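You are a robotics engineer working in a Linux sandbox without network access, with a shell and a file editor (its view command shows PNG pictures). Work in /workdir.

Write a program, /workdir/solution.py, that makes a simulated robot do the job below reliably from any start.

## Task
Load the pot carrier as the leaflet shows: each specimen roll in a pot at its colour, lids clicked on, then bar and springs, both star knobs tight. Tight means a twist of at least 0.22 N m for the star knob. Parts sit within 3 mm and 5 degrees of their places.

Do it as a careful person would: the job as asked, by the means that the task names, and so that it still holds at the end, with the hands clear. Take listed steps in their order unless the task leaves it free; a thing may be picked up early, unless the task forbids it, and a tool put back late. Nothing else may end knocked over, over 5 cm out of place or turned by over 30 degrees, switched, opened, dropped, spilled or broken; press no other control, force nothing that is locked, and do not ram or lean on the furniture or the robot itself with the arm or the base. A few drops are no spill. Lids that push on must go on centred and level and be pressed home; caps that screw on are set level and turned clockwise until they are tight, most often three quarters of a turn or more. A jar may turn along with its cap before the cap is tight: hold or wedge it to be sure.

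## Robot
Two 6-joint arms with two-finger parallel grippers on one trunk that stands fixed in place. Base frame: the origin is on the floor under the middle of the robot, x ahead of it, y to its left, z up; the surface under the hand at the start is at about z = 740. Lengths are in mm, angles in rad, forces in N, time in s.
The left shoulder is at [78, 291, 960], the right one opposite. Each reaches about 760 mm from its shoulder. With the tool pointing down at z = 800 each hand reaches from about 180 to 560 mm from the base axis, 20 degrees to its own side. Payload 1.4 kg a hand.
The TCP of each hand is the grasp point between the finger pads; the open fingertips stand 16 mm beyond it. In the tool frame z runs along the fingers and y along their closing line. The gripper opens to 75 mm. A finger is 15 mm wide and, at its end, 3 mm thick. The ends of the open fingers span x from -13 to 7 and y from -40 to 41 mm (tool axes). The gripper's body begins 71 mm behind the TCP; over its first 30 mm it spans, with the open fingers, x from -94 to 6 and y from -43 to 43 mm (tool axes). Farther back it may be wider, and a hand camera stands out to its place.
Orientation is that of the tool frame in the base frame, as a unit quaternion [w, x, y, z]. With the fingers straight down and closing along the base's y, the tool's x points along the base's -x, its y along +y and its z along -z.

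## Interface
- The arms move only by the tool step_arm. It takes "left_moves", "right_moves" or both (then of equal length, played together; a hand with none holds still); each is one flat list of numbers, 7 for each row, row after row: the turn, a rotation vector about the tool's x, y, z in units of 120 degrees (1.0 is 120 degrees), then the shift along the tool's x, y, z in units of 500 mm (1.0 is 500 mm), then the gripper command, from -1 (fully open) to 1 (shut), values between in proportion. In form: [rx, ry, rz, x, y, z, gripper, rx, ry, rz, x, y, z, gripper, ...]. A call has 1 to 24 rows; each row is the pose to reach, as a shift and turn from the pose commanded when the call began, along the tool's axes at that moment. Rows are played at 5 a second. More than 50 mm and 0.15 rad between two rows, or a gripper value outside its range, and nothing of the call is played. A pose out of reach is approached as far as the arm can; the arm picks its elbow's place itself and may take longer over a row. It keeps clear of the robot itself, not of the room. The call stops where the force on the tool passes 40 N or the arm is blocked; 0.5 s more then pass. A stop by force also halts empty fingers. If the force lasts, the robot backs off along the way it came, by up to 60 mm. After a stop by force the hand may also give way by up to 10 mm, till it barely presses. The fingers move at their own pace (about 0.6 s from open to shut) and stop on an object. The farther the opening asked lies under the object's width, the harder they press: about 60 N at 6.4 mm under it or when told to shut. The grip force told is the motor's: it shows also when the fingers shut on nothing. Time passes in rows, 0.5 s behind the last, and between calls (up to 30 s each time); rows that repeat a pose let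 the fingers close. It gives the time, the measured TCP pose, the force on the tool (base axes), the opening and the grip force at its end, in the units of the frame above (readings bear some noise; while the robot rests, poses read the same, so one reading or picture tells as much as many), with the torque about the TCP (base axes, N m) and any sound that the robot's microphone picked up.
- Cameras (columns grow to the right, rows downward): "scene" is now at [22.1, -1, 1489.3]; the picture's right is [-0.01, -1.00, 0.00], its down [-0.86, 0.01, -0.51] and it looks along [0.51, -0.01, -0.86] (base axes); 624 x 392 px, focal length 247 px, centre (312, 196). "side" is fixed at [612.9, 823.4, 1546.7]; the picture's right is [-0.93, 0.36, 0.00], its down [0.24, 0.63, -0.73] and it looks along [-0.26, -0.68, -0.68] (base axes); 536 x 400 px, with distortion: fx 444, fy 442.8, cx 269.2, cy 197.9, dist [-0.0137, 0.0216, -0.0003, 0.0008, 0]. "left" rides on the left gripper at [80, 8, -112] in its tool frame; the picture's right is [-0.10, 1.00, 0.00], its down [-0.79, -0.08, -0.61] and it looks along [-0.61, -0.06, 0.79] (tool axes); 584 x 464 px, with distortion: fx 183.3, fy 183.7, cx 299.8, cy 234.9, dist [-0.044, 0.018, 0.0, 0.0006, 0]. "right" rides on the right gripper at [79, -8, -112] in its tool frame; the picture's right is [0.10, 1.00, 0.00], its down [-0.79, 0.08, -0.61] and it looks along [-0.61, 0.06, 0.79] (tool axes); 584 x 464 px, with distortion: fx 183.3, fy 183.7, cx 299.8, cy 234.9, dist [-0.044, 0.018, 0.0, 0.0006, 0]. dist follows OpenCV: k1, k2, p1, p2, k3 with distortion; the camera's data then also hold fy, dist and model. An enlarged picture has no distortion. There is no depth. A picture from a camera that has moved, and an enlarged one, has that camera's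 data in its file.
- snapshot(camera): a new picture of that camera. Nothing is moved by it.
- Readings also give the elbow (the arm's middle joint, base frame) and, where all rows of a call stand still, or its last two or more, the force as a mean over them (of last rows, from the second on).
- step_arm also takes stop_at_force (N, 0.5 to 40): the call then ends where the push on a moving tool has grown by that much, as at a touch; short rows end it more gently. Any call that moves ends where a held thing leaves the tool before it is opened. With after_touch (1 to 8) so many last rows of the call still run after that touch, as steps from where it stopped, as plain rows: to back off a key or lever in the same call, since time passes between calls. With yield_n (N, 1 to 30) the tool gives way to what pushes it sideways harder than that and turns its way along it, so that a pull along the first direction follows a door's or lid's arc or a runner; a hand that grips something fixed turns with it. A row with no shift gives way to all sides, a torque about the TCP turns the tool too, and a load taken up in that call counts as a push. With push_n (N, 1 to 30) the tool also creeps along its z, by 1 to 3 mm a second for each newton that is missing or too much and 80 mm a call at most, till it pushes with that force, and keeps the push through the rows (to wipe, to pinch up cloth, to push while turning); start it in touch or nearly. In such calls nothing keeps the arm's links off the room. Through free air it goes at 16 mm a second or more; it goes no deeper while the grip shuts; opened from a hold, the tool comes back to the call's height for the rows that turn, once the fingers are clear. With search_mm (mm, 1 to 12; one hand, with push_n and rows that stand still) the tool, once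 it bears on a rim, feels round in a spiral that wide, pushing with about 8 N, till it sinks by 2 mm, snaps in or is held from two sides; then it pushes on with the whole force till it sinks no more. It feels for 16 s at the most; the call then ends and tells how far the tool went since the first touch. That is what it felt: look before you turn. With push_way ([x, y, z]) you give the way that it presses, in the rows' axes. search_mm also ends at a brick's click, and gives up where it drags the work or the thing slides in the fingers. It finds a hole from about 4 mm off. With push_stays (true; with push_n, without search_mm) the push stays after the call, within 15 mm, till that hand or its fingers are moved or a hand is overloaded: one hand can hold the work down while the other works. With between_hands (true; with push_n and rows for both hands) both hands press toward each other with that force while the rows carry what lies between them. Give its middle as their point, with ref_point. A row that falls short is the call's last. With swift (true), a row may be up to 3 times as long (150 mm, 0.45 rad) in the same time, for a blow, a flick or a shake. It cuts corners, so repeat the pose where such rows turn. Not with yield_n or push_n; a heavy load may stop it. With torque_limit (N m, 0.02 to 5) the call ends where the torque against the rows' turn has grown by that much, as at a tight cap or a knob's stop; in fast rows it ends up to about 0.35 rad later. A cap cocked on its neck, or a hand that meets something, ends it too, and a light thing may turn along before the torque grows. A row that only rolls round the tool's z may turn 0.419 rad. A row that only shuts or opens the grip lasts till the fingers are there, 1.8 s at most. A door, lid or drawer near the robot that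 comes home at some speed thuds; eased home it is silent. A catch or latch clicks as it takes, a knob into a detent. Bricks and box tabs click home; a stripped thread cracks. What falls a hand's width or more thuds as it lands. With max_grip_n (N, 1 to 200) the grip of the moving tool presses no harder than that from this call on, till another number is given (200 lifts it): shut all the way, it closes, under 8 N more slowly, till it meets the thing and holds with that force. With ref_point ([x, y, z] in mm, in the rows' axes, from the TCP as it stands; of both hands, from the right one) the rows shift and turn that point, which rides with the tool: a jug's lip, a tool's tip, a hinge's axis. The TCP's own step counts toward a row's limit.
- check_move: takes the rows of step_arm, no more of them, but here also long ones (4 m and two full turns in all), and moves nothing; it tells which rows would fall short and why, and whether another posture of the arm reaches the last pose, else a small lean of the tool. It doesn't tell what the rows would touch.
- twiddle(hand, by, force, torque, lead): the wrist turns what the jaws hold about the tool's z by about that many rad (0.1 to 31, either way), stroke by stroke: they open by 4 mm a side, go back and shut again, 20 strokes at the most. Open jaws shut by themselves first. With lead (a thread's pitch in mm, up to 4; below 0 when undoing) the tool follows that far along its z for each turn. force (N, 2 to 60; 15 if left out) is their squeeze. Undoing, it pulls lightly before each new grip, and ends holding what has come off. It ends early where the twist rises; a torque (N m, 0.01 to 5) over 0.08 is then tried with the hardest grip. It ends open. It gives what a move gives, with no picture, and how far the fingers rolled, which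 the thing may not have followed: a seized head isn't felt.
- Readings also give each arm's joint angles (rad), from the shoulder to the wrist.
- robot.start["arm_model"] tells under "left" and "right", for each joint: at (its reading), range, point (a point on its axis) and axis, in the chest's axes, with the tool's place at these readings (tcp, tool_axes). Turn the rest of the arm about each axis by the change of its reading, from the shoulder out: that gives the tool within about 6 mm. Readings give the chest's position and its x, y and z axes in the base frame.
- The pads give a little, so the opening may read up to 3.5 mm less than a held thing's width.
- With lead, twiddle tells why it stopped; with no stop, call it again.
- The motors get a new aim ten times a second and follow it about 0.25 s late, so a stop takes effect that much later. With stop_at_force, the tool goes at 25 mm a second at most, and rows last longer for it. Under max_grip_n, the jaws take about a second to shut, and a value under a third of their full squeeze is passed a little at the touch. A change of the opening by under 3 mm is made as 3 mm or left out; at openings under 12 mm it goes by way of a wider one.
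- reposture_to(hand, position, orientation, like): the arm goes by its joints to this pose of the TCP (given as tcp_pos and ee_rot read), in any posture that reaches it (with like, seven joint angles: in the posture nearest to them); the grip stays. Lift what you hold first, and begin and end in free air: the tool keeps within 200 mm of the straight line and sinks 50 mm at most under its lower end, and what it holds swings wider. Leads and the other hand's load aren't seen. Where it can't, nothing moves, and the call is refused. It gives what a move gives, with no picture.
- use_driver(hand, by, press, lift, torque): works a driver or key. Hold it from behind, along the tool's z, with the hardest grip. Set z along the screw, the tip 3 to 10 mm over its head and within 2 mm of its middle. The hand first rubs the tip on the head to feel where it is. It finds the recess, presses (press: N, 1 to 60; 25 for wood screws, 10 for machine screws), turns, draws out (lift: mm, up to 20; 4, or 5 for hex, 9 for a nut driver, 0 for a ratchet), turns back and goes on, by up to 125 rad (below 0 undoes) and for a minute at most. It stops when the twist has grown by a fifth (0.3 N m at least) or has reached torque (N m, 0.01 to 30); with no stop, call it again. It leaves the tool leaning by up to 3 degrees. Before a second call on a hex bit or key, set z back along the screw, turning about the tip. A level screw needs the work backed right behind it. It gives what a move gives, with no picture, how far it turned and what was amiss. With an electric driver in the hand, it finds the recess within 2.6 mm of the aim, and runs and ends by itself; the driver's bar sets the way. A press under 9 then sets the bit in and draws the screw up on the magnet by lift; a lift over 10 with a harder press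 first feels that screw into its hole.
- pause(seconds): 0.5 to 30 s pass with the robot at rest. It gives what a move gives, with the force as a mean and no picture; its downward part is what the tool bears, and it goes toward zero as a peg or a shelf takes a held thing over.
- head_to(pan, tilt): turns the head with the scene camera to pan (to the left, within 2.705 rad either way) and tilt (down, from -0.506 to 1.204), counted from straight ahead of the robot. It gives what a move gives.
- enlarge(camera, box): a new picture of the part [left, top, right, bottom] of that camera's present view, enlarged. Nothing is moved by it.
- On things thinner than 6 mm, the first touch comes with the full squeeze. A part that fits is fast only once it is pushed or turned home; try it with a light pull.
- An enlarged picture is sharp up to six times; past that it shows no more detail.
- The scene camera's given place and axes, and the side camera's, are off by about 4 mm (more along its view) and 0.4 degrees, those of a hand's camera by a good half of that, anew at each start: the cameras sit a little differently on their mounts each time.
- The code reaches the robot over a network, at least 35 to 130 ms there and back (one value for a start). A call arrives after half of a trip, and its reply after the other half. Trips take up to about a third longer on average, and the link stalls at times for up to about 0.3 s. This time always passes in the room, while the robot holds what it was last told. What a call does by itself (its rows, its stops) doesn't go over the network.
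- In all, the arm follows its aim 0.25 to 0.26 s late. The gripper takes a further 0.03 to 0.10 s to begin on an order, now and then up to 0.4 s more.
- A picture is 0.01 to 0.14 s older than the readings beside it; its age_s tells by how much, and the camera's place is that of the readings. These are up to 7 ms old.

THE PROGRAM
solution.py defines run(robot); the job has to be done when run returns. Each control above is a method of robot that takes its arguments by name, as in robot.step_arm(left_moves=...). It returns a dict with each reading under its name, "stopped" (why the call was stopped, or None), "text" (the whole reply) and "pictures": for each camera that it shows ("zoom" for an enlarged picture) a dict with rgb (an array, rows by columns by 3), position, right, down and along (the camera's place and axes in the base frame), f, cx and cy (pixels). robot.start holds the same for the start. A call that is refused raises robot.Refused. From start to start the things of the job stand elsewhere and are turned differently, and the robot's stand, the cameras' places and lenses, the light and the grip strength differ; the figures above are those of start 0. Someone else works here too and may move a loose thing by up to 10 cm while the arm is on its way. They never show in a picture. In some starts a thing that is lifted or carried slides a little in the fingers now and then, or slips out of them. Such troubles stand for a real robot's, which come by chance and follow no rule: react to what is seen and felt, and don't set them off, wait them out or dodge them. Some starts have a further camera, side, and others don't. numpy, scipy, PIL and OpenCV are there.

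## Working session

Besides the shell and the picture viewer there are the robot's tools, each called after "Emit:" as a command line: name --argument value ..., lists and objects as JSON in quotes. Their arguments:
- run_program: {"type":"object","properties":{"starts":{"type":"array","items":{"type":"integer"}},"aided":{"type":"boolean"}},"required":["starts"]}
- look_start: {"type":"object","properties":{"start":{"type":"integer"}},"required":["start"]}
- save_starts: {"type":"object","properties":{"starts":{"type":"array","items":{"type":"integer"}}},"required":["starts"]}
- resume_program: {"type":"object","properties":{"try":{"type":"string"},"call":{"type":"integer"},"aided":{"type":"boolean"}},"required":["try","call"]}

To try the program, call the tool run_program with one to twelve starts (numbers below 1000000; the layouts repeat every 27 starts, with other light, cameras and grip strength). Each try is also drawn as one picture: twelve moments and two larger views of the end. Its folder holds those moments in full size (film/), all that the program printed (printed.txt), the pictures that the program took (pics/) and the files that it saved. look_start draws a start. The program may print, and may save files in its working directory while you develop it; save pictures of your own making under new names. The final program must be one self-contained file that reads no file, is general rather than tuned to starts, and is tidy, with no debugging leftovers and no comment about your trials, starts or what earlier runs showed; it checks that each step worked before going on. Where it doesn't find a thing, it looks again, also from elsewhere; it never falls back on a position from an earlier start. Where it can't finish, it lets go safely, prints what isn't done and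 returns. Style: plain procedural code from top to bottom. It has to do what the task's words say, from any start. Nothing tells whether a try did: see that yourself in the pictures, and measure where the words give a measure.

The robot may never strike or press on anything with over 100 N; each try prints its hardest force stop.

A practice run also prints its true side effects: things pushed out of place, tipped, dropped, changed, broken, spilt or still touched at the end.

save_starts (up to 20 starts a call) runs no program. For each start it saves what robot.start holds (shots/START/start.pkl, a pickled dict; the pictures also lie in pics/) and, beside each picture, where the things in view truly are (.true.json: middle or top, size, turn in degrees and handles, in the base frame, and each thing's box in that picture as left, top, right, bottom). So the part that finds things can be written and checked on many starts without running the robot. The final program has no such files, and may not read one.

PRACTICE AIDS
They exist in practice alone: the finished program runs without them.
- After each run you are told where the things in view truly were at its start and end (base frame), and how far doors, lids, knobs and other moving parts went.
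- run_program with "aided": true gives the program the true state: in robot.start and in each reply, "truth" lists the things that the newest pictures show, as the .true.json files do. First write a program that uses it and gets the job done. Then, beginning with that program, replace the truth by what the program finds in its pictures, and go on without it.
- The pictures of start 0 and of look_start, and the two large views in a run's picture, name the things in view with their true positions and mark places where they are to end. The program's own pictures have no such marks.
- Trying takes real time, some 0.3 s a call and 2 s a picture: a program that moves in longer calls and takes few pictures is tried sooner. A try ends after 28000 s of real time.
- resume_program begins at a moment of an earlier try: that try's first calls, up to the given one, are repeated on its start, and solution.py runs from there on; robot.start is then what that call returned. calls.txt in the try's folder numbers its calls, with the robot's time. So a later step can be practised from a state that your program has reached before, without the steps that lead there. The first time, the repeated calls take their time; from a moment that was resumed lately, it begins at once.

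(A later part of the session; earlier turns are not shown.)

```bash
cd /workdir && cat src/c_estimate.py
```

```text
# ----------------------------------------------------------------------------
# What is known: one Kalman filter over the arms' errors, the cameras' mounts
# and the pose of every part
# ----------------------------------------------------------------------------

FLEX = np.radians([0, 0.05, 0.025, 0.45, 1.15, 0])  # rad per N m of gravity torque
BACKLASH = np.radians([0.11, 0, 0, 0, 0, 0])  # gravity takes it up in the other joints
PLAY = np.radians([0.06, 0.045, 0.045, 0.08, 0.1, 0.07])  # what is left unexplained in each joint
BASE_PITCH = np.radians(-0.8)
MID_REACH = np.radians([0, 46, -35, -11, 0, 0])
ON_TABLE = np.array([1, 1, 0, 0, 0, 0.0])

belief = {}  # mean, covariance and the named slots in them
arms = {}  # per hand: joint angles as read, opening, load and the pose last commanded
things = {}  # per part: kind, the frame it hangs on, its nominal pose there, its shapes


def start_belief():
    """At first only this is known: a hand may be turned by degrees, but at mid reach its TCP reads nearly true."""
    belief.update(mean=np.zeros(0), cov=np.zeros((0, 0)), slots={})
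    things.clear()
    set_slot("scene", [3, 3, 6, 0.007, 0.007, 0.007])
    for hand in SIDE:
        set_slot((hand, "base"), [30, 30, 30, 0.003, 0.007, 0.003])
        set_slot((hand, "offset"), np.radians([0.5, 0.5, 0.4, 3, 2.2, 1.6]))
        set_slot((hand, "flex"), np.radians([0, 0.015, 0.025, 0.12, 0.35, 0]))
        set_slot((hand, "play"), PLAY)
        set_slot((hand, "mount"), [2, 2.5, 3.5, 0.003, 0.003, 0.003])
        value((hand, "base"))[4] = BASE_PITCH
        tool, rate = tool_frame(hand, MID_REACH)
        rows = twist_rows(np.tile(tool[:3, 3], (3, 1)), np.eye(3)) @ rate / 3.0
        correct((belief["mean"], belief["cov"]), rows.T @ rows, rows.T @ (forward(hand, MID_REACH) - tool)[:3, 3] / 3.0)


def set_slot(name, sigmas):
    """Start six values afresh at zero, with these spreads and tied to nothing."""
    if name not in belief["slots"]:
        size = len(belief["mean"])
        belief["slots"][name] = slice(size, size + 6)
        belief["mean"] = np.pad(belief["mean"], (0, 6))
        belief["cov"] = np.pad(belief["cov"], (0, 6))
    slot = belief["slots"][name]
    belief["mean"][slot] = belief["cov"][slot] = belief["cov"][:, slot] = 0
    belief["cov"][slot, slot] = np.diag(np.square(sigmas))


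def loosen(name, sigmas):
    slot = belief["slots"][name]
    belief["cov"][slot, slot] += np.diag(np.square(sigmas))


def value(name):
    return belief["mean"][belief["slots"][name]]


def joint_errors(hand, q):
    """True minus read joint angles, and the gravity torques behind the flex."""
    torques = gravity_torques(*chain(hand, q), arms[hand]["load"])
    return value((hand, "offset")) + (FLEX + value((hand, "flex"))) * torques, torques


def attach(parent, parent_rate, nominal, name):
    """A frame that hangs on another by the six values of a slot, and its twist per unit of the belief."""
    frame = parent @ nominal @ small_pose(value(name))
    axes, rate = frame[:3, :3], parent_rate.copy()
    slot = belief["slots"][name]
    rate[:3, slot] += np.hstack([(parent @ nominal)[:3, :3], np.cross(frame[:3, 3], axes.T).T])
    rate[3:, slot.start + 3:slot.stop] += axes
    return frame, rate


def base_error(hand):
    return shift(*shoulder(hand)) @ small_pose(value((hand, "base"))) @ shift(*-shoulder(hand))


def tool_pose(hand, q):
    """Where the tool truly is when the joints truly stand at q."""
    return base_error(hand) @ forward(hand, q)


def joints_for(hand, tool):
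    """The true joint angles for a true tool pose, or None where the arm is too short."""
    return solve_joints(hand, inverse(base_error(hand)) @ tool)


def tool_frame(hand, q):
    """Believed pose of a tool at these readings, and its twist per unit of the belief."""
    errors, torques = joint_errors(hand, q)
    tool, points, axes = chain(hand, q + errors + value((hand, "play")))
    base, rate = attach(*frame_of(None), shift(*shoulder(hand)), (hand, "base"))
    points, axes = apply(base, points - shoulder(hand)), axes @ base[:3, :3].T
    screws = np.hstack([np.cross(points, axes), axes]).T
    rate[:, belief["slots"][hand, "offset"]] = rate[:, belief["slots"][hand, "play"]] = screws
    rate[:, belief["slots"][hand, "flex"]] = screws * torques
    return base_error(hand) @ tool, rate


def frame_of(name):
    """Believed pose of the base (None), a tool or a part, and its twist per unit of the belief."""
    if name is None:
        return np.eye(4), np.zeros((6, len(belief["mean"])))
    if name in SIDE:
        return tool_frame(name, arms[name]["q"])
    return attach(*frame_of(things[name]["parent"]), things[name]["nominal"], name)


def where(name):
    if name in things:
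        return where(things[name]["parent"]) @ things[name]["nominal"] @ small_pose(value(name))
    return np.eye(4) if name is None else frame_of(name)[0]


def middle_of(name):
    return apply(where(name), [0, 0, SIZE[things[name]["kind"]][1] / 2])


def tilt_of(name):
    """How far (degrees) a part's axis is from upright."""
    return np.degrees(np.arccos(np.clip(where(name)[2, 2], -1, 1)))


def is_raised(name):
    """Whether a part is off the bench's top."""
    return min(apply(where(name), corners_of(solid))[:, 2].min() for solid in things[name]["solids"]) > TABLE + 2


def lies_flat(name):
    """Whether a part rests on the bench with one of its ends."""
    return abs(where(name)[2, 2]) > 0.95 and not is_raised(name)


def loose(kind=None):
    """The parts, of one kind or of any, that are neither held nor loaded."""
    return [name for name, thing in things.items() if thing["parent"] is None and thing["kind"] in ([kind] if kind else SIZE)]


def camera_frame(view):
    """Believed pose of a picture's camera and its twist; a kept picture, with no camera named, has a fixed pose."""
    if view["camera"] in SIDE:
        return attach(*frame_of(view["camera"]), HAND_CAMERA[view["camera"]], (view["camera"], "mount"))
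    if view["camera"] == "scene":
        return attach(*frame_of(None), view["pose"], "scene")
    return view["pose"], frame_of(None)[1]


def put(name, parent, nominal, sigmas):
    """Believe a part to be at this pose in its parent's frame."""
    things[name].update(parent=parent, nominal=nominal)
    set_slot(name, sigmas)


def add_thing(name, kind, frame, colours=()):
    things[name] = {"kind": kind, "colours": colours, "shapes": shapes_of(kind, colours), "solids": solids_of(kind)}
    put(name, None, frame, np.zeros(6))


def unsettle(name, spread):
    """Allow that a loose part has slid and turned; one that lies on something else may also have tilted."""
    frame, slot, raised = where(name), belief["slots"][name], is_raised(name)
    sigmas = spread * np.array([1, 1, raised, raised / 30, raised / 30, 1 / 150 if frame[2, 2] > 0.9 else 1 / 35])
    root = np.kron(np.eye(2), frame[:3, :3].T) * sigmas
    belief["cov"][slot, slot] += root @ root.T


def note_joints(hand, read):
    """Take in new motor angles; the links follow after their backlash, and what was learnt about their play fades."""
    q = np.clip(arms[hand]["q"], read - BACKLASH, read + BACKLASH)
    travel, slot = np.abs(q - arms[hand]["q"]), belief["slots"][hand, "play"]
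    kept, play = np.exp(-travel / 0.15), PLAY.copy()
    if travel[2] > 0.002 and min(q[2], arms[hand]["q"][2]) < STRAIGHT + LEAST_BEND:
        kept[2], play[2] = 0, PLAY[2] + 0.15 * max(STRAIGHT + LEAST_BEND - q[2], 0)
    belief["mean"][slot] *= kept
    belief["cov"][slot] *= kept[:, None]
    belief["cov"][:, slot] *= kept
    loosen((hand, "play"), np.sqrt((1 - kept**2) * play**2 + np.minimum(travel / 2, 0.4 * PLAY) ** 2 * kept**2))
    arms[hand].update(q=q, read=read)


def correct(prior, information, pull):
    """Set the belief to the prior corrected by a measurement, linearised at the present mean."""
    mean, cov = prior
    posterior = np.linalg.solve(np.eye(len(mean)) + cov @ information, cov)
    belief["cov"] = (posterior + posterior.T) / 2
    belief["mean"] = mean + belief["cov"] @ (pull + information @ (belief["mean"] - mean))


# ----------------------------------------------------------------------------
# Pictures: outlines of the known shapes are fitted to colour edges
# ----------------------------------------------------------------------------

SIZE_ERROR = 0.3  # mm by which a whole outline may look too large or too small


def make_view(camera, picture):
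    """A picture with its lens, scaled so that the grey bench reads 1 in each colour."""
    rgb = picture["rgb"].astype(np.float32)
    sample = rgb[::4, ::4].reshape(-1, 3) + 1
    sample = sample[sample.mean(1) > 0.55 * np.percentile(sample.mean(1), 80)]
    grey = np.ones(3)
    for spread in (0.3, 0.15, 0.08):
        scaled = sample / grey
        plain = np.ptp(scaled, axis=1) < spread * scaled.mean(1)
        grey = np.median(sample[plain], 0) if plain.sum() > 50 else grey
    axes = np.array([picture["right"], picture["down"], picture["along"]]).T
    return {"camera": camera, "rgb": rgb / (grey if grey.max() > 1 else 128).astype(np.float32), "channels": {},
            "pose": pose(Rotation.from_matrix(axes).as_matrix(), picture["position"]),
            "focal": np.array([picture["f"], picture.get("fy", picture["f"])]),
            "centre": np.array([picture["cx"], picture["cy"]]) - 0.5,
            "dist": np.array(picture.get("dist", np.zeros(5)), float), "size": np.array(rgb.shape[1::-1])}


def channel(view, name):
    """How strongly each pixel shows a colour, darkness or any pattern; about 0 on the bench."""
    if name not in view["channels"]:
        red, green, blue = cv2.split(cv2.GaussianBlur(view["rgb"], (0, 0), 0.6))
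        light, window = (red + green + blue) / 3, np.ones((5, 5))
        chroma = {"red": lambda: red - np.maximum(green, blue),
                  "yellow": lambda: np.minimum(red, green) - blue,
                  "green": lambda: 1.5 * (green - np.maximum(red, blue)),
                  "blue": lambda: 1.3 * (blue - np.maximum(red, green)),
                  "teal": lambda: 1.3 * (np.minimum(green, blue) - red)}
        if name in chroma:
            image = np.clip(chroma[name]() / (0.4 + 0.6 * light), 0, 0.9)
        elif name == "dark":
            image = 1 - np.maximum(np.maximum(red, green), blue)
        elif name == "busy":
            image = np.maximum(1 - (cv2.erode(light, window) + 0.1) / (cv2.dilate(light, window) + 0.1),
                               np.ptp([red, green, blue], axis=0) / (light + 0.2))
        else:
            gap = 2 * int(4 * view["focal"][0] / max(view["pose"][2, 3] - TABLE, 120)) + 1  # spans a roll's white seam
            image = np.clip(3 * channel(view, name.removeprefix("pale ")) - 0.1, 0, 0.4)
            image = cv2.morphologyEx(image, cv2.MORPH_CLOSE, np.ones((gap, gap)))
        view["channels"][name] = image
    return view["channels"][name]


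def to_pixels(view, local):
    """Pixels of points given in the camera's frame."""
    flat = local[..., :2] / np.maximum(local[..., 2:], 1.0)
    k1, k2, p1, p2, k3 = view["dist"]
    x, y = flat[..., 0], flat[..., 1]
    r2 = np.minimum(x * x + y * y, 5.0)
    radial = 1 + r2 * (k1 + r2 * (k2 + r2 * k3))
    bent = np.stack([x * radial + 2 * p1 * x * y + p2 * (r2 + 2 * x * x),
                     y * radial + p1 * (r2 + 2 * y * y) + 2 * p2 * x * y], -1)
    return bent * view["focal"] + view["centre"]


def sample_at(image, pixels):
    grid = np.asarray(pixels, np.float32).reshape(-1, pixels.shape[-2], 2)
    return cv2.remap(image, grid, None, cv2.INTER_LINEAR, borderMode=cv2.BORDER_REPLICATE).reshape(pixels.shape[:-1])


def in_picture(view, pixels, margin=3):
    return np.all((pixels > margin) & (pixels < view["size"] - 1 - margin), -1)


def outline(view, camera, points):
    """Samples along the outline of convex points: their places, pixels, outward normals and pixel gradients."""
    local = apply(inverse(camera), points)
    if local[:, 2].min() < 15:
        return None
    order = cv2.convexHull((1000 * local[:, :2] / local[:, 2:]).astype(np.float32), returnPoints=False).ravel()
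    corners = local[np.r_[order, order[0]]]
    run = np.r_[0, np.cumsum(np.linalg.norm(np.diff(corners[:, :2] / corners[:, 2:], axis=0), axis=1))] * view["focal"][0]
    if run[-1] < 14 or len(order) < 3:
        return None
    count = int(np.clip(run[-1] / 4, 16, 110))
    marks = (np.arange(count) + 0.5) * run[-1] / count
    index = np.searchsorted(run, marks) - 1
    share = ((marks - run[index]) / (run[index + 1] - run[index]))[:, None]
    near, far = (1 - share) / corners[index, 2:], share / corners[index + 1, 2:]
    local = (near * corners[index] + far * corners[index + 1]) / (near + far)
    pixels = to_pixels(view, local)
    slopes = (to_pixels(view, local[:, None] + 0.01 * np.eye(3)) - pixels[:, None]) / 0.01
    along = unit(np.einsum("ni,nij->nj", corners[index + 1] - corners[index], slopes))
    normals = np.c_[along[:, 1], -along[:, 0]]
    return {"places": apply(camera, local), "pixels": pixels, "normals": normals, "depth": local[:, 2],
            "slopes": camera[:3, :3] @ slopes}


def ray_hits(solid, origin, targets, swell):
    """Whether the stretches from origin to each target pass through a solid (all in the solid's frame)."""
    rays = targets - origin
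    rays = np.where(np.abs(rays) < 1e-9, 1e-9, rays)
    if len(solid) == 2:
        low, high = (np.array(solid[0]) - swell - origin) / rays, (np.array(solid[1]) + swell - origin) / rays
        enter, leave = np.minimum(low, high).max(1), np.maximum(low, high).min(1)
    else:
        x, y, radius, bottom, top = solid
        offset, square = origin[:2] - (x, y), np.sum(rays[:, :2] ** 2, 1)
        middle = -(rays[:, :2] @ offset) / square
        half = middle**2 - (offset @ offset - (radius + swell) ** 2) / square
        half = np.sqrt(np.maximum(half, 0)) - (half < 0)
        low, high = (bottom - origin[2]) / rays[:, 2], (top + swell - origin[2]) / rays[:, 2]
        enter, leave = np.maximum(middle - half, np.minimum(low, high)), np.minimum(middle + half, np.maximum(low, high))
    return (enter < leave) & (leave > 0) & ((1 - enter) * np.linalg.norm(rays, axis=1) > 3 * swell + 2)


def paint(mask, view, local):
    """Fill the outline of convex points, given in the camera's frame."""
    local = local[local[:, 2] > 5]
    if len(local) > 2:
        cv2.fillConvexPoly(mask, cv2.convexHull(np.clip(to_pixels(view, local), -3000, 3000).astype(np.int32)), 1)


def robot_mask(view):
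    """Pixels in which the robot's own hands, arms or platform may hide the bench."""
    if "mask" in view:
        return view["mask"]
    camera, mask = camera_frame(view)[0], np.zeros(view["size"][::-1], np.uint8)
    paint(mask, view, apply(inverse(camera), PLATFORM))
    for hand in SIDE:
        tool = inverse(camera) @ where(hand)
        for piece in gripper_pieces(arms[hand]["opening"]):
            paint(mask, view, apply(tool, piece))
        _, points, axes = chain(hand, arms[hand]["q"])
        elbow_tip = points[2] + LINKS[2, 2] * unit(np.cross(points[3] - points[2], axes[2]))
        joints = [points[0] - 120 * UP, *points[1:3], elbow_tip, *points[3:5], apply(where(hand), HAND_CAMERA[hand][:3, 3])]
        joints = apply(inverse(camera), joints)
        for start, end, radius in zip(joints, joints[1:], (55, 58) if hand == view["camera"] else (55, 58, 62, 52, 70, 26)):
            if min(start[2], end[2]) > 60:
                paint(mask, view, np.vstack([circle(radius, 0, count=12) + joint for joint in (start, end)]))
    reach = int(2 + view["focal"][0] * 0.012)
    view["mask"] = cv2.dilate(mask, cv2.getStructuringElement(cv2.MORPH_ELLIPSE, (2 * reach + 1,) * 2))
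    return view["mask"]


def visible_outlines(view, names):
    """The outlines of these parts as they should appear, without the samples that something hides."""
    camera, camera_rate = camera_frame(view)
    found = []
    for name in names:
        frame, rate = frame_of(name)
        eye = apply(inverse(frame), camera[:3, 3])
        for form in things[name]["shapes"]:
            edge_on = form["flat"] and unit(eye - form["points"].mean(0))[2] < 0.2
            line = None if edge_on else outline(view, camera, apply(frame, form["points"]))
            if line is not None and in_picture(view, line["pixels"]).sum() > 4:
                line["pixels"] -= 0.5 * form["sign"] * line["normals"]  # blur makes a dark or coloured patch look smaller
                for cover in form["covers"]:
                    line["depth"][ray_hits(cover, eye, apply(inverse(frame), line["places"]), 0.5)] = 0
                found.append({**line, "thing": name, "shape": form, "rate": rate - camera_rate, "total": len(line["depth"])})
    if not found:
        return found
    places, pixels, depth = (np.concatenate([line[key] for line in found]) for key in ("places", "pixels", "depth"))
    owners = np.concatenate([[line["thing"]] * line["total"] for line in found])
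    seen = in_picture(view, pixels) & (depth > 45) & (sample_at(robot_mask(view), pixels) == 0)
    for name in things:
        frame, check = where(name), np.flatnonzero(seen if name == "carrier" else seen & (owners != name))
        origin, targets = apply(inverse(frame), camera[:3, 3]), apply(inverse(frame), places[check])
        for solid in things[name]["solids"]:
            seen[check[ray_hits(solid, origin, targets, -0.8 if name == "carrier" else 1.0)]] = False
    for line, keep in zip(found, np.split(seen, np.cumsum([line["total"] for line in found])[:-1])):
        for key in ("places", "pixels", "normals", "depth", "slopes"):
            line[key] = line[key][keep]
    return [line for line in found if len(line["depth"]) > 4]


def twist_rows(places, gradients):
    return np.c_[gradients, np.cross(places, gradients)]


def blur_of(view, line):
    """Half the width (px) over which an edge of this outline is judged."""
    return float(np.clip(line["shape"]["error"] * view["focal"][0] / line["depth"].mean(), 1.0, 4.0))


def contrast(view, line, moves):
    """How well an outline, moved by each of these pixel offsets, parts its colour from the surroundings."""
    image, step = channel(view, line["shape"]["channel"]), (0.7 + blur_of(view, line)) * line["normals"]
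    pixels = line["pixels"] + moves[:, None]
    drop = sample_at(image, pixels - step) - sample_at(image, pixels + step)
    return np.clip(drop if line["shape"]["sign"] else np.abs(drop), -0.1, 0.35).mean(1) / 0.35


def best_move(view, line, spread):
    """The pixel offset at which an outline fits best, within a covariance, and its score."""
    reach = np.minimum(3.5 * np.sqrt(np.diag(spread)), 110)
    step = max(1.0, reach.max() / 30)
    moves = np.stack(np.meshgrid(*[np.arange(-r, r + step, step) for r in reach]), -1).reshape(-1, 2)
    distance = np.einsum("ni,ij,nj->n", moves, np.linalg.inv(spread), moves)
    moves, distance = moves[distance < 13], distance[distance < 13]
    scores = contrast(view, line, moves)
    best = np.argmax(scores - 0.012 * distance)
    return moves[best], scores[best]


def align_roughly(view, names):
    """Find whole outlines one by one, each narrowing the search for the next."""
    mean = belief["mean"].copy()
    lines = [line for line in visible_outlines(view, names) if line["shape"]["sign"] > 0 and len(line["depth"]) > 0.45 * line["total"]]
    for line in sorted(lines, key=lambda line: (line["shape"]["channel"] == "dark", line["thing"] != "carrier", line["depth"].mean())):
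        rows = twist_rows(np.tile(line["places"].mean(0), (2, 1)), line["slopes"].mean(0).T) @ line["rate"]
        noise = np.eye(2) * (1.0 + 0.01 * np.ptp(line["pixels"], axis=0).max() + blur_of(view, line)) ** 2
        spread = rows @ belief["cov"] @ rows.T + noise
        if np.trace(spread) < 2 * np.trace(noise) or np.trace(spread) > 2 * 70**2:
            continue
        move, score = best_move(view, {**line, "pixels": line["pixels"] + rows @ (belief["mean"] - mean)}, spread)
        if score > 0.4:
            gain = belief["cov"] @ rows.T @ np.linalg.inv(spread)
            belief["mean"] = belief["mean"] + gain @ move
            belief["cov"] = belief["cov"] - gain @ rows @ belief["cov"]


def find_edges(view, line, reach):
    """Offset along each normal to the best edge within reach (px), and that edge's strength."""
    half = blur_of(view, line)
    steps = np.arange(-int(2 * (reach.max() + half)) - 2, int(2 * (reach.max() + half)) + 3) / 2
    image, along = channel(view, line["shape"]["channel"]), line["normals"][:, ::-1] * [-1, 1]
    pixels = line["pixels"][:, None] + steps[:, None] * line["normals"][:, None]
    profile = np.mean([sample_at(image, pixels + side * along[:, None]) for side in (-1, 0, 1)], 0)
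    gap = int(round(2 * half))
    drop = profile[:, :-2 * gap] - profile[:, 2 * gap:]
    drop = cv2.blur(drop, (2 * (gap // 2) - 1, 1))
    drop, steps = (drop * line["shape"]["sign"] if line["shape"]["sign"] else np.abs(drop)), steps[gap:-gap]
    left, middle, right = drop[:, :-2], drop[:, 1:-1], drop[:, 2:]
    peaks = (middle >= left) & (middle > right) & (np.abs(steps[1:-1]) <= reach[:, None])
    worth = np.where(peaks, middle * np.exp(-1.2 * (steps[1:-1] / reach[:, None]) ** 2), -1)
    pick = np.arange(len(drop)), worth.argmax(1)
    fine = (left[pick] - right[pick]) / np.minimum(left[pick] - 2 * middle[pick] + right[pick], -1e-6) / 4
    return steps[1:-1][pick[1]] + np.clip(fine, -0.25, 0.25), np.where(worth[pick] > 0, middle[pick], 0)


def fit_view(view, names, rounds=4):
    """Correct the belief by one picture; returns per part the share of its outline in view and of that found."""
    prior = belief["mean"].copy(), belief["cov"].copy()
    align_roughly(view, names)
    for number in range(rounds):
        lines = visible_outlines(view, names)
        information, pull = np.zeros_like(belief["cov"]), np.zeros_like(belief["mean"])
        for line in lines:
            rows = twist_rows(line["places"], np.einsum("nij,nj->ni", line["slopes"], line["normals"]))
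            noise = np.hypot(0.3, line["shape"]["error"] * view["focal"][0] / line["depth"])
            spread = np.sqrt(np.einsum("ni,ij,nj->n", rows, line["rate"] @ belief["cov"] @ line["rate"].T, rows) + 1e-9)
            slack = np.minimum(np.hypot(spread, noise) + 1.0 * 0.4**number, 12)
            line["offset"], strength = find_edges(view, line, 3 * slack + 0.5)
            faint = 0.12 if line["shape"]["sign"] else 0.05
            line["good"] = (strength > faint) & (np.abs(line["offset"]) < 2.5 * noise + 0.7)
            weights = (strength > faint) / (1 + (line["offset"] / (1.5 * slack)) ** 2) ** 2 / noise**2 * 6 / line["total"]
            line["weights"] = weights = weights * ((strength > faint).mean() > 0.35) * (line["shape"]["sign"] != 0 or number > 0)
            size_weight = (line["depth"].mean() / view["focal"][0] / SIZE_ERROR) ** 2
            rows_apart = rows - weights @ rows / (weights.sum() + size_weight)
            information += line["rate"].T @ (rows_apart.T * weights @ rows) @ line["rate"]
            pull += line["rate"].T @ (rows_apart.T @ (weights * line["offset"]))
        correct(prior, information, pull)
    view["lines"] = lines
    support = {}
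    for name in names:
        own = [line for line in lines if line["thing"] == name]
        own = [line for line in own if line["shape"]["sign"]] if name == "carrier" else own[:1]
        seen = sum(len(line["good"]) for line in own)
        support[name] = (seen / max(sum(line["total"] for line in own), 1), sum(line["good"].sum() for line in own) / max(seen, 1))
    return support
```

```bash
cd /workdir && cat src/a_geometry.py src/b_models.py && cat dev/debug.py dev/lib.py
```

```text
import itertools

import cv2
import numpy as np
from scipy.sparse import csr_matrix
from scipy.sparse.csgraph import dijkstra
from scipy.spatial import KDTree
from scipy.spatial.transform import Rotation

cv2.setNumThreads(1)


def require(condition, trouble):
    """Break off the present step unless a condition holds."""
    if not condition:
        raise RuntimeError(trouble)


# ----------------------------------------------------------------------------
# Frames and arm kinematics (mm, rad)
# ----------------------------------------------------------------------------

SIDE = {"left": 1, "right": -1}
TABLE = 740.0
UP = np.array([0.0, 0.0, 1.0])
POINT_DOWN = np.diag([-1.0, 1.0, -1.0])
LINKS = np.array([[20, 0, 0], [0, 0, 264], [245, 0, 60], [0, 0, -74.07], [0, 0, 0], [-44, 0, -166.23]])
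JOINT_AXES = (2, 1, 1, 1, 0, 2)
STRAIGHT = -np.arctan2(LINKS[2, 0], LINKS[2, 2])  # elbow angle of the stretched arm
LEAST_BEND = 0.42  # with the elbow straighter than this, readings of pose and force are at times far off
JOINT_LOW = np.array([-2.5, -1.536, STRAIGHT + 0.08, -3.107, -1.536, -2.059])
JOINT_HIGH = np.array([2.5, 2.059, 1.483, -0.035, 1.536, 2.059])


def turn(axis, angle):
    c, s = np.cos(angle), np.sin(angle)
    if axis == 0:
        return np.array([[1, 0, 0], [0, c, -s], [0, s, c]])
    if axis == 1:
        return np.array([[c, 0, s], [0, 1, 0], [-s, 0, c]])
    return np.array([[c, -s, 0], [s, c, 0], [0, 0, 1]])


def pose(rotation=np.eye(3), position=(0, 0, 0)):
    result = np.eye(4)
    result[:3, :3], result[:3, 3] = rotation, position
    return result


def shift(x=0.0, y=0.0, z=0.0):
    return pose(position=(x, y, z))


def inverse(frame):
    return pose(frame[:3, :3].T, -frame[:3, :3].T @ frame[:3, 3])


def apply(frame, points):
    return np.asarray(points, float) @ frame[:3, :3].T + frame[:3, 3]


def unit(vector):
    return vector / (np.linalg.norm(vector, axis=-1, keepdims=True) + 1e-12)


def rotation_of(vector):
    return cv2.Rodrigues(np.array(vector, float))[0]


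def vector_of(rotation):
    return Rotation.from_matrix(rotation).as_rotvec()


def small_pose(values):
    return pose(rotation_of(values[3:]), values[:3])


def wrap(angle):
    return (angle + np.pi) % (2 * np.pi) - np.pi


def poses_between(first, second, step, angle=0.12):
    """Poses on the straight way from first to second, at most step mm and this angle apart."""
    twist, way = vector_of(first[:3, :3].T @ second[:3, :3]), second[:3, 3] - first[:3, 3]
    count = max(1, int(np.ceil(max(np.linalg.norm(way) / step, np.linalg.norm(twist) / angle))))
    return [pose(second[:3, :3] @ rotation_of(-left * twist), second[:3, 3] - left * way) for left in np.arange(count)[::-1] / count]


def shoulder(hand):
    return np.array([60.0, 300.0 * SIDE[hand], 960.0])


def distance_from(hand, point):
    """How far a place is from the upright axis of an arm."""
    return np.linalg.norm(point[:2] - shoulder(hand)[:2])


def nearer_hand(point):
    return min(SIDE, key=lambda hand: distance_from(hand, point))


def bearing(hand, point):
    """Direction in which the arm has to swing to point at a place."""
    return np.arctan2(point[1] - shoulder(hand)[1], point[0] - shoulder(hand)[0])


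def chain(hand, q):
    """Tool pose, and a point on and the direction of each joint's axis."""
    point, rotation, points, axes = shoulder(hand), np.eye(3), [], []
    for angle, axis, link in zip(q, JOINT_AXES, LINKS):
        points.append(point)
        axes.append(rotation[:, axis])
        rotation = rotation @ turn(axis, angle)
        point = point + rotation @ link
    return pose(rotation @ POINT_DOWN, point), np.array(points), np.array(axes)


def forward(hand, q):
    return chain(hand, q)[0]


def solve_joints(hand, tool):
    """Joint angles for a tool pose, or None where the arm is too short."""
    rotation = tool[:3, :3] @ POINT_DOWN
    wrist = tool[:3, 3] - rotation @ LINKS[5] - shoulder(hand)
    yaw = np.arctan2(wrist[1], wrist[0])
    local = turn(2, -yaw) @ rotation
    pitch = np.arctan2(local[0, 2], local[2, 2])
    reach = turn(2, -yaw) @ wrist - turn(1, pitch) @ LINKS[3] - LINKS[0]
    upper, lower = LINKS[1, 2], np.hypot(LINKS[2, 0], LINKS[2, 2])
    cosine = (reach @ reach - upper**2 - lower**2) / (2 * upper * lower)
    if abs(cosine) > 1:
        return None
    bend = np.arccos(cosine)
    lift = np.arctan2(reach[0], reach[2]) - np.arctan2(lower * np.sin(bend), upper + lower * np.cos(bend))
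    elbow = bend + STRAIGHT
    swing = -np.arcsin(np.clip(local[1, 2], -1, 1))
    return np.array([yaw, lift, elbow, pitch - lift - elbow, swing, np.arctan2(local[1, 0], local[1, 1])])


def joint_room(q):
    """Angle left before the nearest joint stop; negative beyond it."""
    return -1.0 if q is None else float(np.min(np.minimum(q - JOINT_LOW, JOINT_HIGH - q)))


def hand_pose(position, yaw, lean=0.0, cant=0.0):
    """Tool pointing down, leaning about its closing line towards yaw, canted about the line it faces along."""
    return pose(turn(2, yaw) @ turn(0, cant) @ turn(1, -lean) @ POINT_DOWN, position)


def gravity_torques(tool, points, axes, load):
    """Torque (N m) that the links' weight and a load (kg) put on each joint."""
    centres = np.array([(points[1] + points[2]) / 2, (points[2] + points[3]) / 2, points[3], points[4],
                        apply(tool, [-34, 0, -96]), tool[:3, 3]])
    masses = np.array([1.2, 1.0, 0.35, 0.35, 0.75, load])
    carried = masses * (np.array([1, 2, 3, 4, 5, 5]) >= np.arange(6)[:, None])
    lever = carried @ centres - carried.sum(1)[:, None] * points
    return 9.81e-3 * (axes[:, 1] * lever[:, 0] - axes[:, 0] * lever[:, 1])


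# ----------------------------------------------------------------------------
# Shapes of the parts and of the gripper
# ----------------------------------------------------------------------------

COLOURS = ("red", "yellow", "green", "blue")
PLATE_TOP, RING_TOP, POST_SHOULDER, POST_TOP = 12.0, 30.0, 98.0, 144.0
ROLL_SEAT, LID_SEAT = 4.0, 71.0  # over the pot's foot
BAR_SEAT, SPRING_SEAT, KNOB_SEAT, THREAD_START = 99.0, 113.0, 133.5, 139.0  # over the bench
RING_X = (-108.0, -36.0, 36.0, 108.0)
POST_X = (-165.0, 165.0)
LABEL_Y = -42.0
SIZE = {  # radius, height
    "pot": (23.0, 80.0), "roll": (15.4, 63.0), "lid": (27.0, 16.0),
    "spring": (8.6, 20.0), "knob": (17.5, 25.0), "bar": (14.0, 14.0),
}
TILTS = {  # degrees from upright at which a part can come to rest
    "pot": (0, 90, 180), "roll": (0, 90), "lid": (0, 90, 180), "spring": (0, 90), "knob": (0, 60, 90, 180), "bar": (0,),
}
HAND_CAMERA = {}


def circle(radius, z, x=0.0, y=0.0, count=48):
    angles = np.arange(count) * 2 * np.pi / count
    return np.c_[x + radius * np.cos(angles), y + radius * np.sin(angles), np.full(count, float(z))]


def lathe(profile, x=0.0, y=0.0):
    return np.vstack([circle(radius, z, x, y) for radius, z in profile])


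def block(*axes):
    return np.array(list(itertools.product(*axes)), float)


def shape(points, channel, sign=1, error=0.15, covers=()):
    """A convex outline; sign tells if the channel is higher inside (1), or may be higher on either side (0)."""
    return {"points": points, "channel": channel, "sign": sign, "error": error, "covers": covers,
            "flat": np.ptp(points[:, 2]) == 0}


def shapes_of(kind, colours):
    """The outlines by which a part is seen, in its own frame; the first is the one that it is searched by."""
    if kind == "carrier":
        labels = [block((x - 20, x + 20), (LABEL_Y - 7, LABEL_Y + 7), [PLATE_TOP + 0.1]) for x in RING_X]
        post = [(4, POST_SHOULDER), (4, POST_TOP - 1.3), (2.7, POST_TOP)]
        return ([shape(label, colour) for label, colour in zip(labels, colours)]
                + [shape(circle(4.35, 14, x, y), "dark", 1, 0.3) for x in (-172, 172) for y in (-41, 28)]
                + [shape(circle(radius, 29.7, x), "dark", 0, 0.3) for x in RING_X for radius in (25.2, 28.8)]
                + [shape(lathe(post, x), "dark", 0, 0.2) for x in POST_X])
    if kind == "fingertips":
        tip = np.array([[5.4, 37.45, 16], [6.1, 40.2, 15.9], [-7.1, 37.65, 16.8], [-31.3, 38.5, -10], [1.3, 47.3, 0]])
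        return [shape(tip * [1, side, 1], "dark") for side in (-1, 1)]
    if kind == "bar":
        return ([shape(block((-182, 182), (-14, 14), (0, 14)), "red")]
                + [shape(circle(5, 14, x), "dark") for x in POST_X])
    if kind == "pot":
        return [shape(circle(20.2, 79.3), "dark"), shape(lathe([(22.3, 0), (22.9, 0.7), (22.9, 79.3), (22.3, 80)]), "dark", 0, 0.3)]
    if kind == "lid":
        return [shape(lathe([(27, 0.7), (27, 14.6), (25.8, 16)]), "teal")]
    if kind == "roll":
        return [shape(lathe([(15.6, 0), (15.6, 63)]), "pale " + colours[0], 1, 0.6)]
    if kind == "spring":
        return [shape(lathe([(8.6, 1.6), (8.6, 18.4)]), "yellow", 1, 0.3)]
    return [shape(lathe([(15.6, 12.3), (16.8, 13.8), (16.8, 23.7), (15.7, 25)]), "dark", 1, 0.8),
            shape(lathe([(10.05, 0), (10.05, 12)]), "dark", covers=solids_of(kind)[1:])]


def solids_of(kind):
    """Upright cylinders (x, y, radius, bottom, top) and boxes (low corner, high corner) that fill a part."""
    if kind == "carrier":
        return ([(x, 0, 29, PLATE_TOP, RING_TOP) for x in RING_X]
                + [(x, 0, 7, PLATE_TOP, POST_SHOULDER) for x in POST_X]
                + [(x, 0, 4, POST_SHOULDER, POST_TOP) for x in POST_X] + [((-185, -55, 0), (185, 38, PLATE_TOP))])
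    if kind == "fingertips":
        return []
    if kind == "bar":
        return [((-182, -14, 0), (182, 14, 14))]
    if kind == "knob":
        return [(0, 0, 10, 0, 12), (0, 0, 18, 12, 25)]
    return [(0, 0, SIZE[kind][0], 0, SIZE[kind][1])]


def corners_of(solid, swell=0.0):
    """Points that span a solid, swollen to all sides."""
    if len(solid) == 2:
        return block(*[(low - swell, high + swell) for low, high in zip(*solid)])
    x, y, radius, bottom, top = solid
    return lathe([(radius + swell, bottom - swell), (radius + swell, top + swell)], x, y)


def solid_distance(solid, points):
    """Signed distance of points from a solid, all in the solid's frame."""
    if len(solid) == 2:
        beyond = np.maximum(solid[0] - points, points - solid[1])
    else:
        x, y, radius, bottom, top = solid
        beyond = np.stack([np.hypot(points[..., 0] - x, points[..., 1] - y) - radius,
                           np.maximum(bottom - points[..., 2], points[..., 2] - top)], -1)
    return np.sqrt(np.square(np.maximum(beyond, 0)).sum(-1)) + np.minimum(beyond.max(-1), 0)


def on_bench(place, yaw=0.0):
    return pose(turn(2, yaw), [place[0], place[1], TABLE])


def resting(kind, place, yaw=0.0, tilt=0):
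    """The pose of a part on the bench with its middle over a place, its top tilted by so many degrees towards yaw."""
    frame = pose(turn(2, yaw) @ turn(1, np.radians(tilt))) @ shift(z=-SIZE[kind][1] / 2)
    lowest = min(apply(frame, corners_of(solid))[:, 2].min() for solid in solids_of(kind))
    return shift(place[0], place[1], TABLE - lowest) @ frame


def at_rest(kind, frame):
    """The pose on the bench that a part takes when it is let go in this one."""
    tilt = min(TILTS[kind], key=lambda tilt: abs(np.cos(np.radians(tilt)) - frame[2, 2]))
    heading = frame[:2, 2 if tilt % 180 else 0]
    return resting(kind, apply(frame, [0, 0, SIZE[kind][1] / 2]), np.arctan2(heading[1], heading[0]), tilt)


PLATFORM = block(range(-210, 151, 30), range(-420, 421, 30), (830, 850))  # the plate that the arms stand on

# Sections of a finger: tool z, least and greatest tool x, thickness.
FINGER = np.array([[16, -7, 6, 3], [0, -22, 6, 9], [-10, -31, 7, 14], [-30, -47, 7, 21],
                   [-42, -62, 7, 23], [-50, -94, 7, 24], [-66, -94, 7, 24]], float)


def gripper_pieces(opening):
    """Convex pieces of the fingers and the gripper's body, in the tool frame."""
    pieces = [block((-94, 6), (-44, 44), (-86, -60)), lathe([(30, -80), (30, -200)], -44)]
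    for side in (-1, 1):
        sections = [block((low, high), (side * opening / 2, side * (opening / 2 + thick)), [z])
                    for z, low, high, thick in FINGER]
        pieces += [np.vstack(pair) for pair in zip(sections, sections[1:])]
    return pieces


import sys, zlib, pickle, time, copy, traceback
np.set_printoptions(precision=2, suppress=True, linewidth=200)
DEBUG = True
LOGF = open('log.txt', 'w', buffering=1)
JOINTF = open('joints.txt', 'w', buffering=1)
COUNT = {'call': 0, 'pic': 0}
def log(*a): print(*a, file=LOGF)
def trace(hand, n, options, reply):
    COUNT['call'] += 1
    a = arms[hand]; qa = solve_joints(hand, a['aim'])
    if qa is not None: print(COUNT['call'] + COUNT['pic'], reply['time_s'], SIDE[hand], n, a['load'], *np.round(np.degrees(np.r_[qa, a['read'], a['goal'], a['sag']]), 3), *np.round(a['way'], 2), sys._getframe(3).f_code.co_name, sys._getframe(min(5, len(traceback.extract_stack()) - 1)).f_code.co_name, file=JOINTF)
    extra = [l for l in reply['text'].split('\n') if not l.startswith(('time_s', 'left_', 'right_', 'chest', 'head', 'left joints', 'right joints', 'stops so far', 'stopped in'))]
    if extra or options or reply['stopped']:
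        log('   call', COUNT['call'] + COUNT['pic'], 't', reply['time_s'], hand, n, options, 'F', reply[hand + '_wrist_force'], 'M', reply[hand + '_moment'], 'w', reply[hand + '_gripper_width'], reply[hand + '_gripper_force'], reply['stopped'], extra)
def record(view):
    COUNT['pic'] += 1
    view['number'] = COUNT['pic']
    state = dict(belief=belief, arms=arms, things={n: {k: v for k, v in t.items()} for n, t in things.items()}, cams=HAND_CAMERA,
                 view={k: v for k, v in view.items() if k not in ('rgb', 'channels')}, jpg=cv2.imencode('.png', np.clip(view['rgb'] * 128, 0, 255).astype(np.uint8))[1])
    state['belief'] = {**belief, 'cov': belief['cov'].astype(np.float32)}
    if KEEP: pickle.dump(state, open('v%03d.pkl' % COUNT['pic'], 'wb'))
def show(view, text=''):
    im = np.clip(view['rgb'] * 150, 0, 255).astype(np.uint8)
    for l in view.get('lines', []):
        for p, g in zip(l['pixels'], l['good']): cv2.circle(im, tuple(int(x) for x in p * 8), 7, (0, 255, 0) if g else (255, 0, 255), -1, cv2.LINE_AA, 3)
    cv2.putText(im, f"{view['number']} {text}", (4, 16), 0, .55, (255, 255, 0), 2)
    cv2.imwrite('f%03d.jpg' % view['number'], im[..., ::-1], [cv2.IMWRITE_JPEG_QUALITY, 88])
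KEEP = True
VERBOSE = False
def checkpoint(tag):
    pickle.dump(dict(loaded=loaded, fastened=fastened, belief=belief, arms=arms, things=things, cams=HAND_CAMERA, room={'z': zlib.compress(pickle.dumps(room), 1)}, snaps=link['snaps'], failed=failed_holds, count=COUNT, reply={k: v for k, v in link['reply'].items() if k != 'pictures'}), open(f'cp_{tag}.pkl', 'wb'))
def restore(robot, path):
    S = pickle.load(open(path, 'rb'))
    belief.update(S['belief']); arms.update(S['arms']); things.update(S['things']); HAND_CAMERA.update(S['cams']); room.update(pickle.loads(zlib.decompress(S['room']['z']))); loaded.update(S['loaded']); fastened.update(S['fastened'])
    link.update(robot=robot, reply=S['reply'], snaps=S['snaps'])
def exerted(hand):
    """Force and torque that the pads exert, told from how far the joints are held off their aims."""
    arm = arms[hand]
    aim = solve_joints(hand, arm["aim"])
    torques = STIFFNESS * ((arm["q"] if aim is None else aim) - arm["q"] - arm["sag"] - LAG * arm["way"])
    weights = 1 / (STIFFNESS * LAG)
    return np.linalg.lstsq(np.vstack([levers(hand, arm["q"]) * weights[:, None], np.diag([0.1, 0.1, 0.1, 8, 8, 0.5])]),
                           np.r_[torques * weights, np.zeros(6)])[0]

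def overtighten(hand, tool_at, last, x):
    if not OVERTIGHTEN or x < 0: return
    T = where(hand); yaw = np.arctan2(-T[0, 1], T[1, 1]) - 0.05
    for k in range(30):
        yaw -= 0.05
        reply = follow(hand, [tool_at(yaw)], free=False, push=1.5)
        log('   over', k, reply[hand + '_moment'], exerted(hand), reply['stopped'])
        if reply['stopped'] or reply[hand + '_moment'][2] > 1.0: break
OVERTIGHTEN = False

STOP_AFTER = None
def sabotage(hand, name): pass
def resume(robot): pass
def show_clutter(heights):
    im = cv2.applyColorMap(np.nan_to_num(heights).astype(np.uint8), cv2.COLORMAP_JET); im[heights == 0] = 255; im[np.isnan(heights)] = 150
    for n in things:
        for so in things[n]['solids']: cv2.polylines(im, [cv2.convexHull(((apply(where(n), corners_of(so))[:, :2] - BENCH[0, 0]) / CELL)[:, ::-1].astype(np.int32))], True, (0, 0, 0))
    cv2.imwrite('c%03d.png' % COUNT['pic'], im[::-1, ::-1])
import glob,pickle,sys,time,os
sys.path.insert(0,'/workdir/dev')
for _f in sorted(glob.glob('/workdir/src/[a-z]_*.py')): exec(compile(open(_f).read(),_f,'exec'))
from mont import mont
np.set_printoptions(precision=2,suppress=True,linewidth=170)
def readpose(r,h):
    w,x,y,z=r[h+'_ee_rot'];return pose(Rotation.from_quat([x,y,z,w]).as_matrix(),r[h+'_tcp_pos'])
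def set_arms(r):
    for h in SIDE:
        q=solve_joints(h,readpose(r,h));a=arms.setdefault(h,{'load':0.,'q':q+1})
        if np.abs(q-a['q']).max()>.004: set_slot((h,'play'),PLAY);a['dir']=np.sign(q-a['q']);a['q']=q
        a['opening']=r[h+'_gripper_width']
def draw(view,scale=1,mask=False):
    im=np.clip(view['rgb']*150,0,255).astype(np.uint8)
    if mask and 'mask' in view: im[...,2]=np.where(view['mask']>0,im[...,2]//2+100,im[...,2])
    im=cv2.resize(im,None,fx=scale,fy=scale,interpolation=cv2.INTER_CUBIC)
    for l in view.get('lines',[]):
        for p,g in zip(l['pixels'],l['good']): cv2.circle(im,tuple(int(x) for x in ((p+.5)*scale-.5)*8),8,(0,255,0) if g else (255,0,255),-1,cv2.LINE_AA,3)
    return im
def kind_of(n):
    n=n.split()[-1]
    return n
def add_truth(th,sig=2.):
    for k,t in enumerate(th):
        kind=kind_of(t['name']);col=(t['name'].split()[0],) if kind=='roll' else ()
        s=ON_TABLE*sig
        if kind=='bar': s[5]=.02
        add_thing(f'{kind}{k}',kind,pose(turn(2,np.radians(t['yaw'])),[*t['centre'][:2],TABLE]),s,col)
def hand_cams(A):
    for h in SIDE:
        ls=[l for l in A if l['cam']==h and not l['zoom']]
        HAND_CAMERA[h]=inverse(readpose(ls[0]['read'],h))@make_view(h,ls[0]['pic'])['pose'] if ls else pose(rotation_of([-.533,-.483,1.415]),[79,-8,-112])

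def set_pic(l):
    set_arms(l['read'])
    v=make_view(l['cam'],l['pic'])
    if l['cam'] in SIDE: arms[l['cam']]['q']=solve_joints(l['cam'],v['pose']@inverse(HAND_CAMERA[l['cam']]))
    return v
DEBUG=False

def log(*a): print(*a)
ORDER=[('carrier','carrier',()),('bar','bar',())]+[(f'pot{k}','pot',()) for k in range(4)]+[(f'lid{k}','lid',()) for k in range(4)]+[(c,'roll',(c,)) for c in COLOURS]+[(f'spring{k}','spring',()) for k in range(2)]+[(f'knob{k}','knob',()) for k in range(2)]
VERBOSE=False
def replay(run,n):
    d=sorted(glob.glob(f'/workdir/runs/{run}*'))[0]
    S=pickle.load(open(f'{d}/v{n:03d}.pkl','rb'))
    belief.clear();belief.update(S['belief']);belief['cov']=belief['cov'].astype(float)
    arms.clear();arms.update(S['arms']);things.clear();things.update(S['things']);HAND_CAMERA.update(S['cams'])
    v=S['view'];v['rgb']=cv2.imdecode(S['jpg'],1).astype(np.float32)/128;v['channels']={};v['number']=n
    return v
import zlib
def restore(path):
    S = pickle.load(open(path, 'rb'))
    for d in (belief,arms,things,room,loaded,fastened,failed_holds): d.clear()
    belief.update(S['belief']); arms.update(S['arms']); things.update(S['things']); HAND_CAMERA.update(S['cams']); room.update(pickle.loads(zlib.decompress(S['room']['z']))); loaded.update(S['loaded']); fastened.update(S['fastened'])
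    room["posts"] = apply(where("carrier"), block(POST_X, [0], [POST_TOP]))
def bend(h,T): return round(np.degrees(joints_for(h,T)[2]-STRAIGHT))
```

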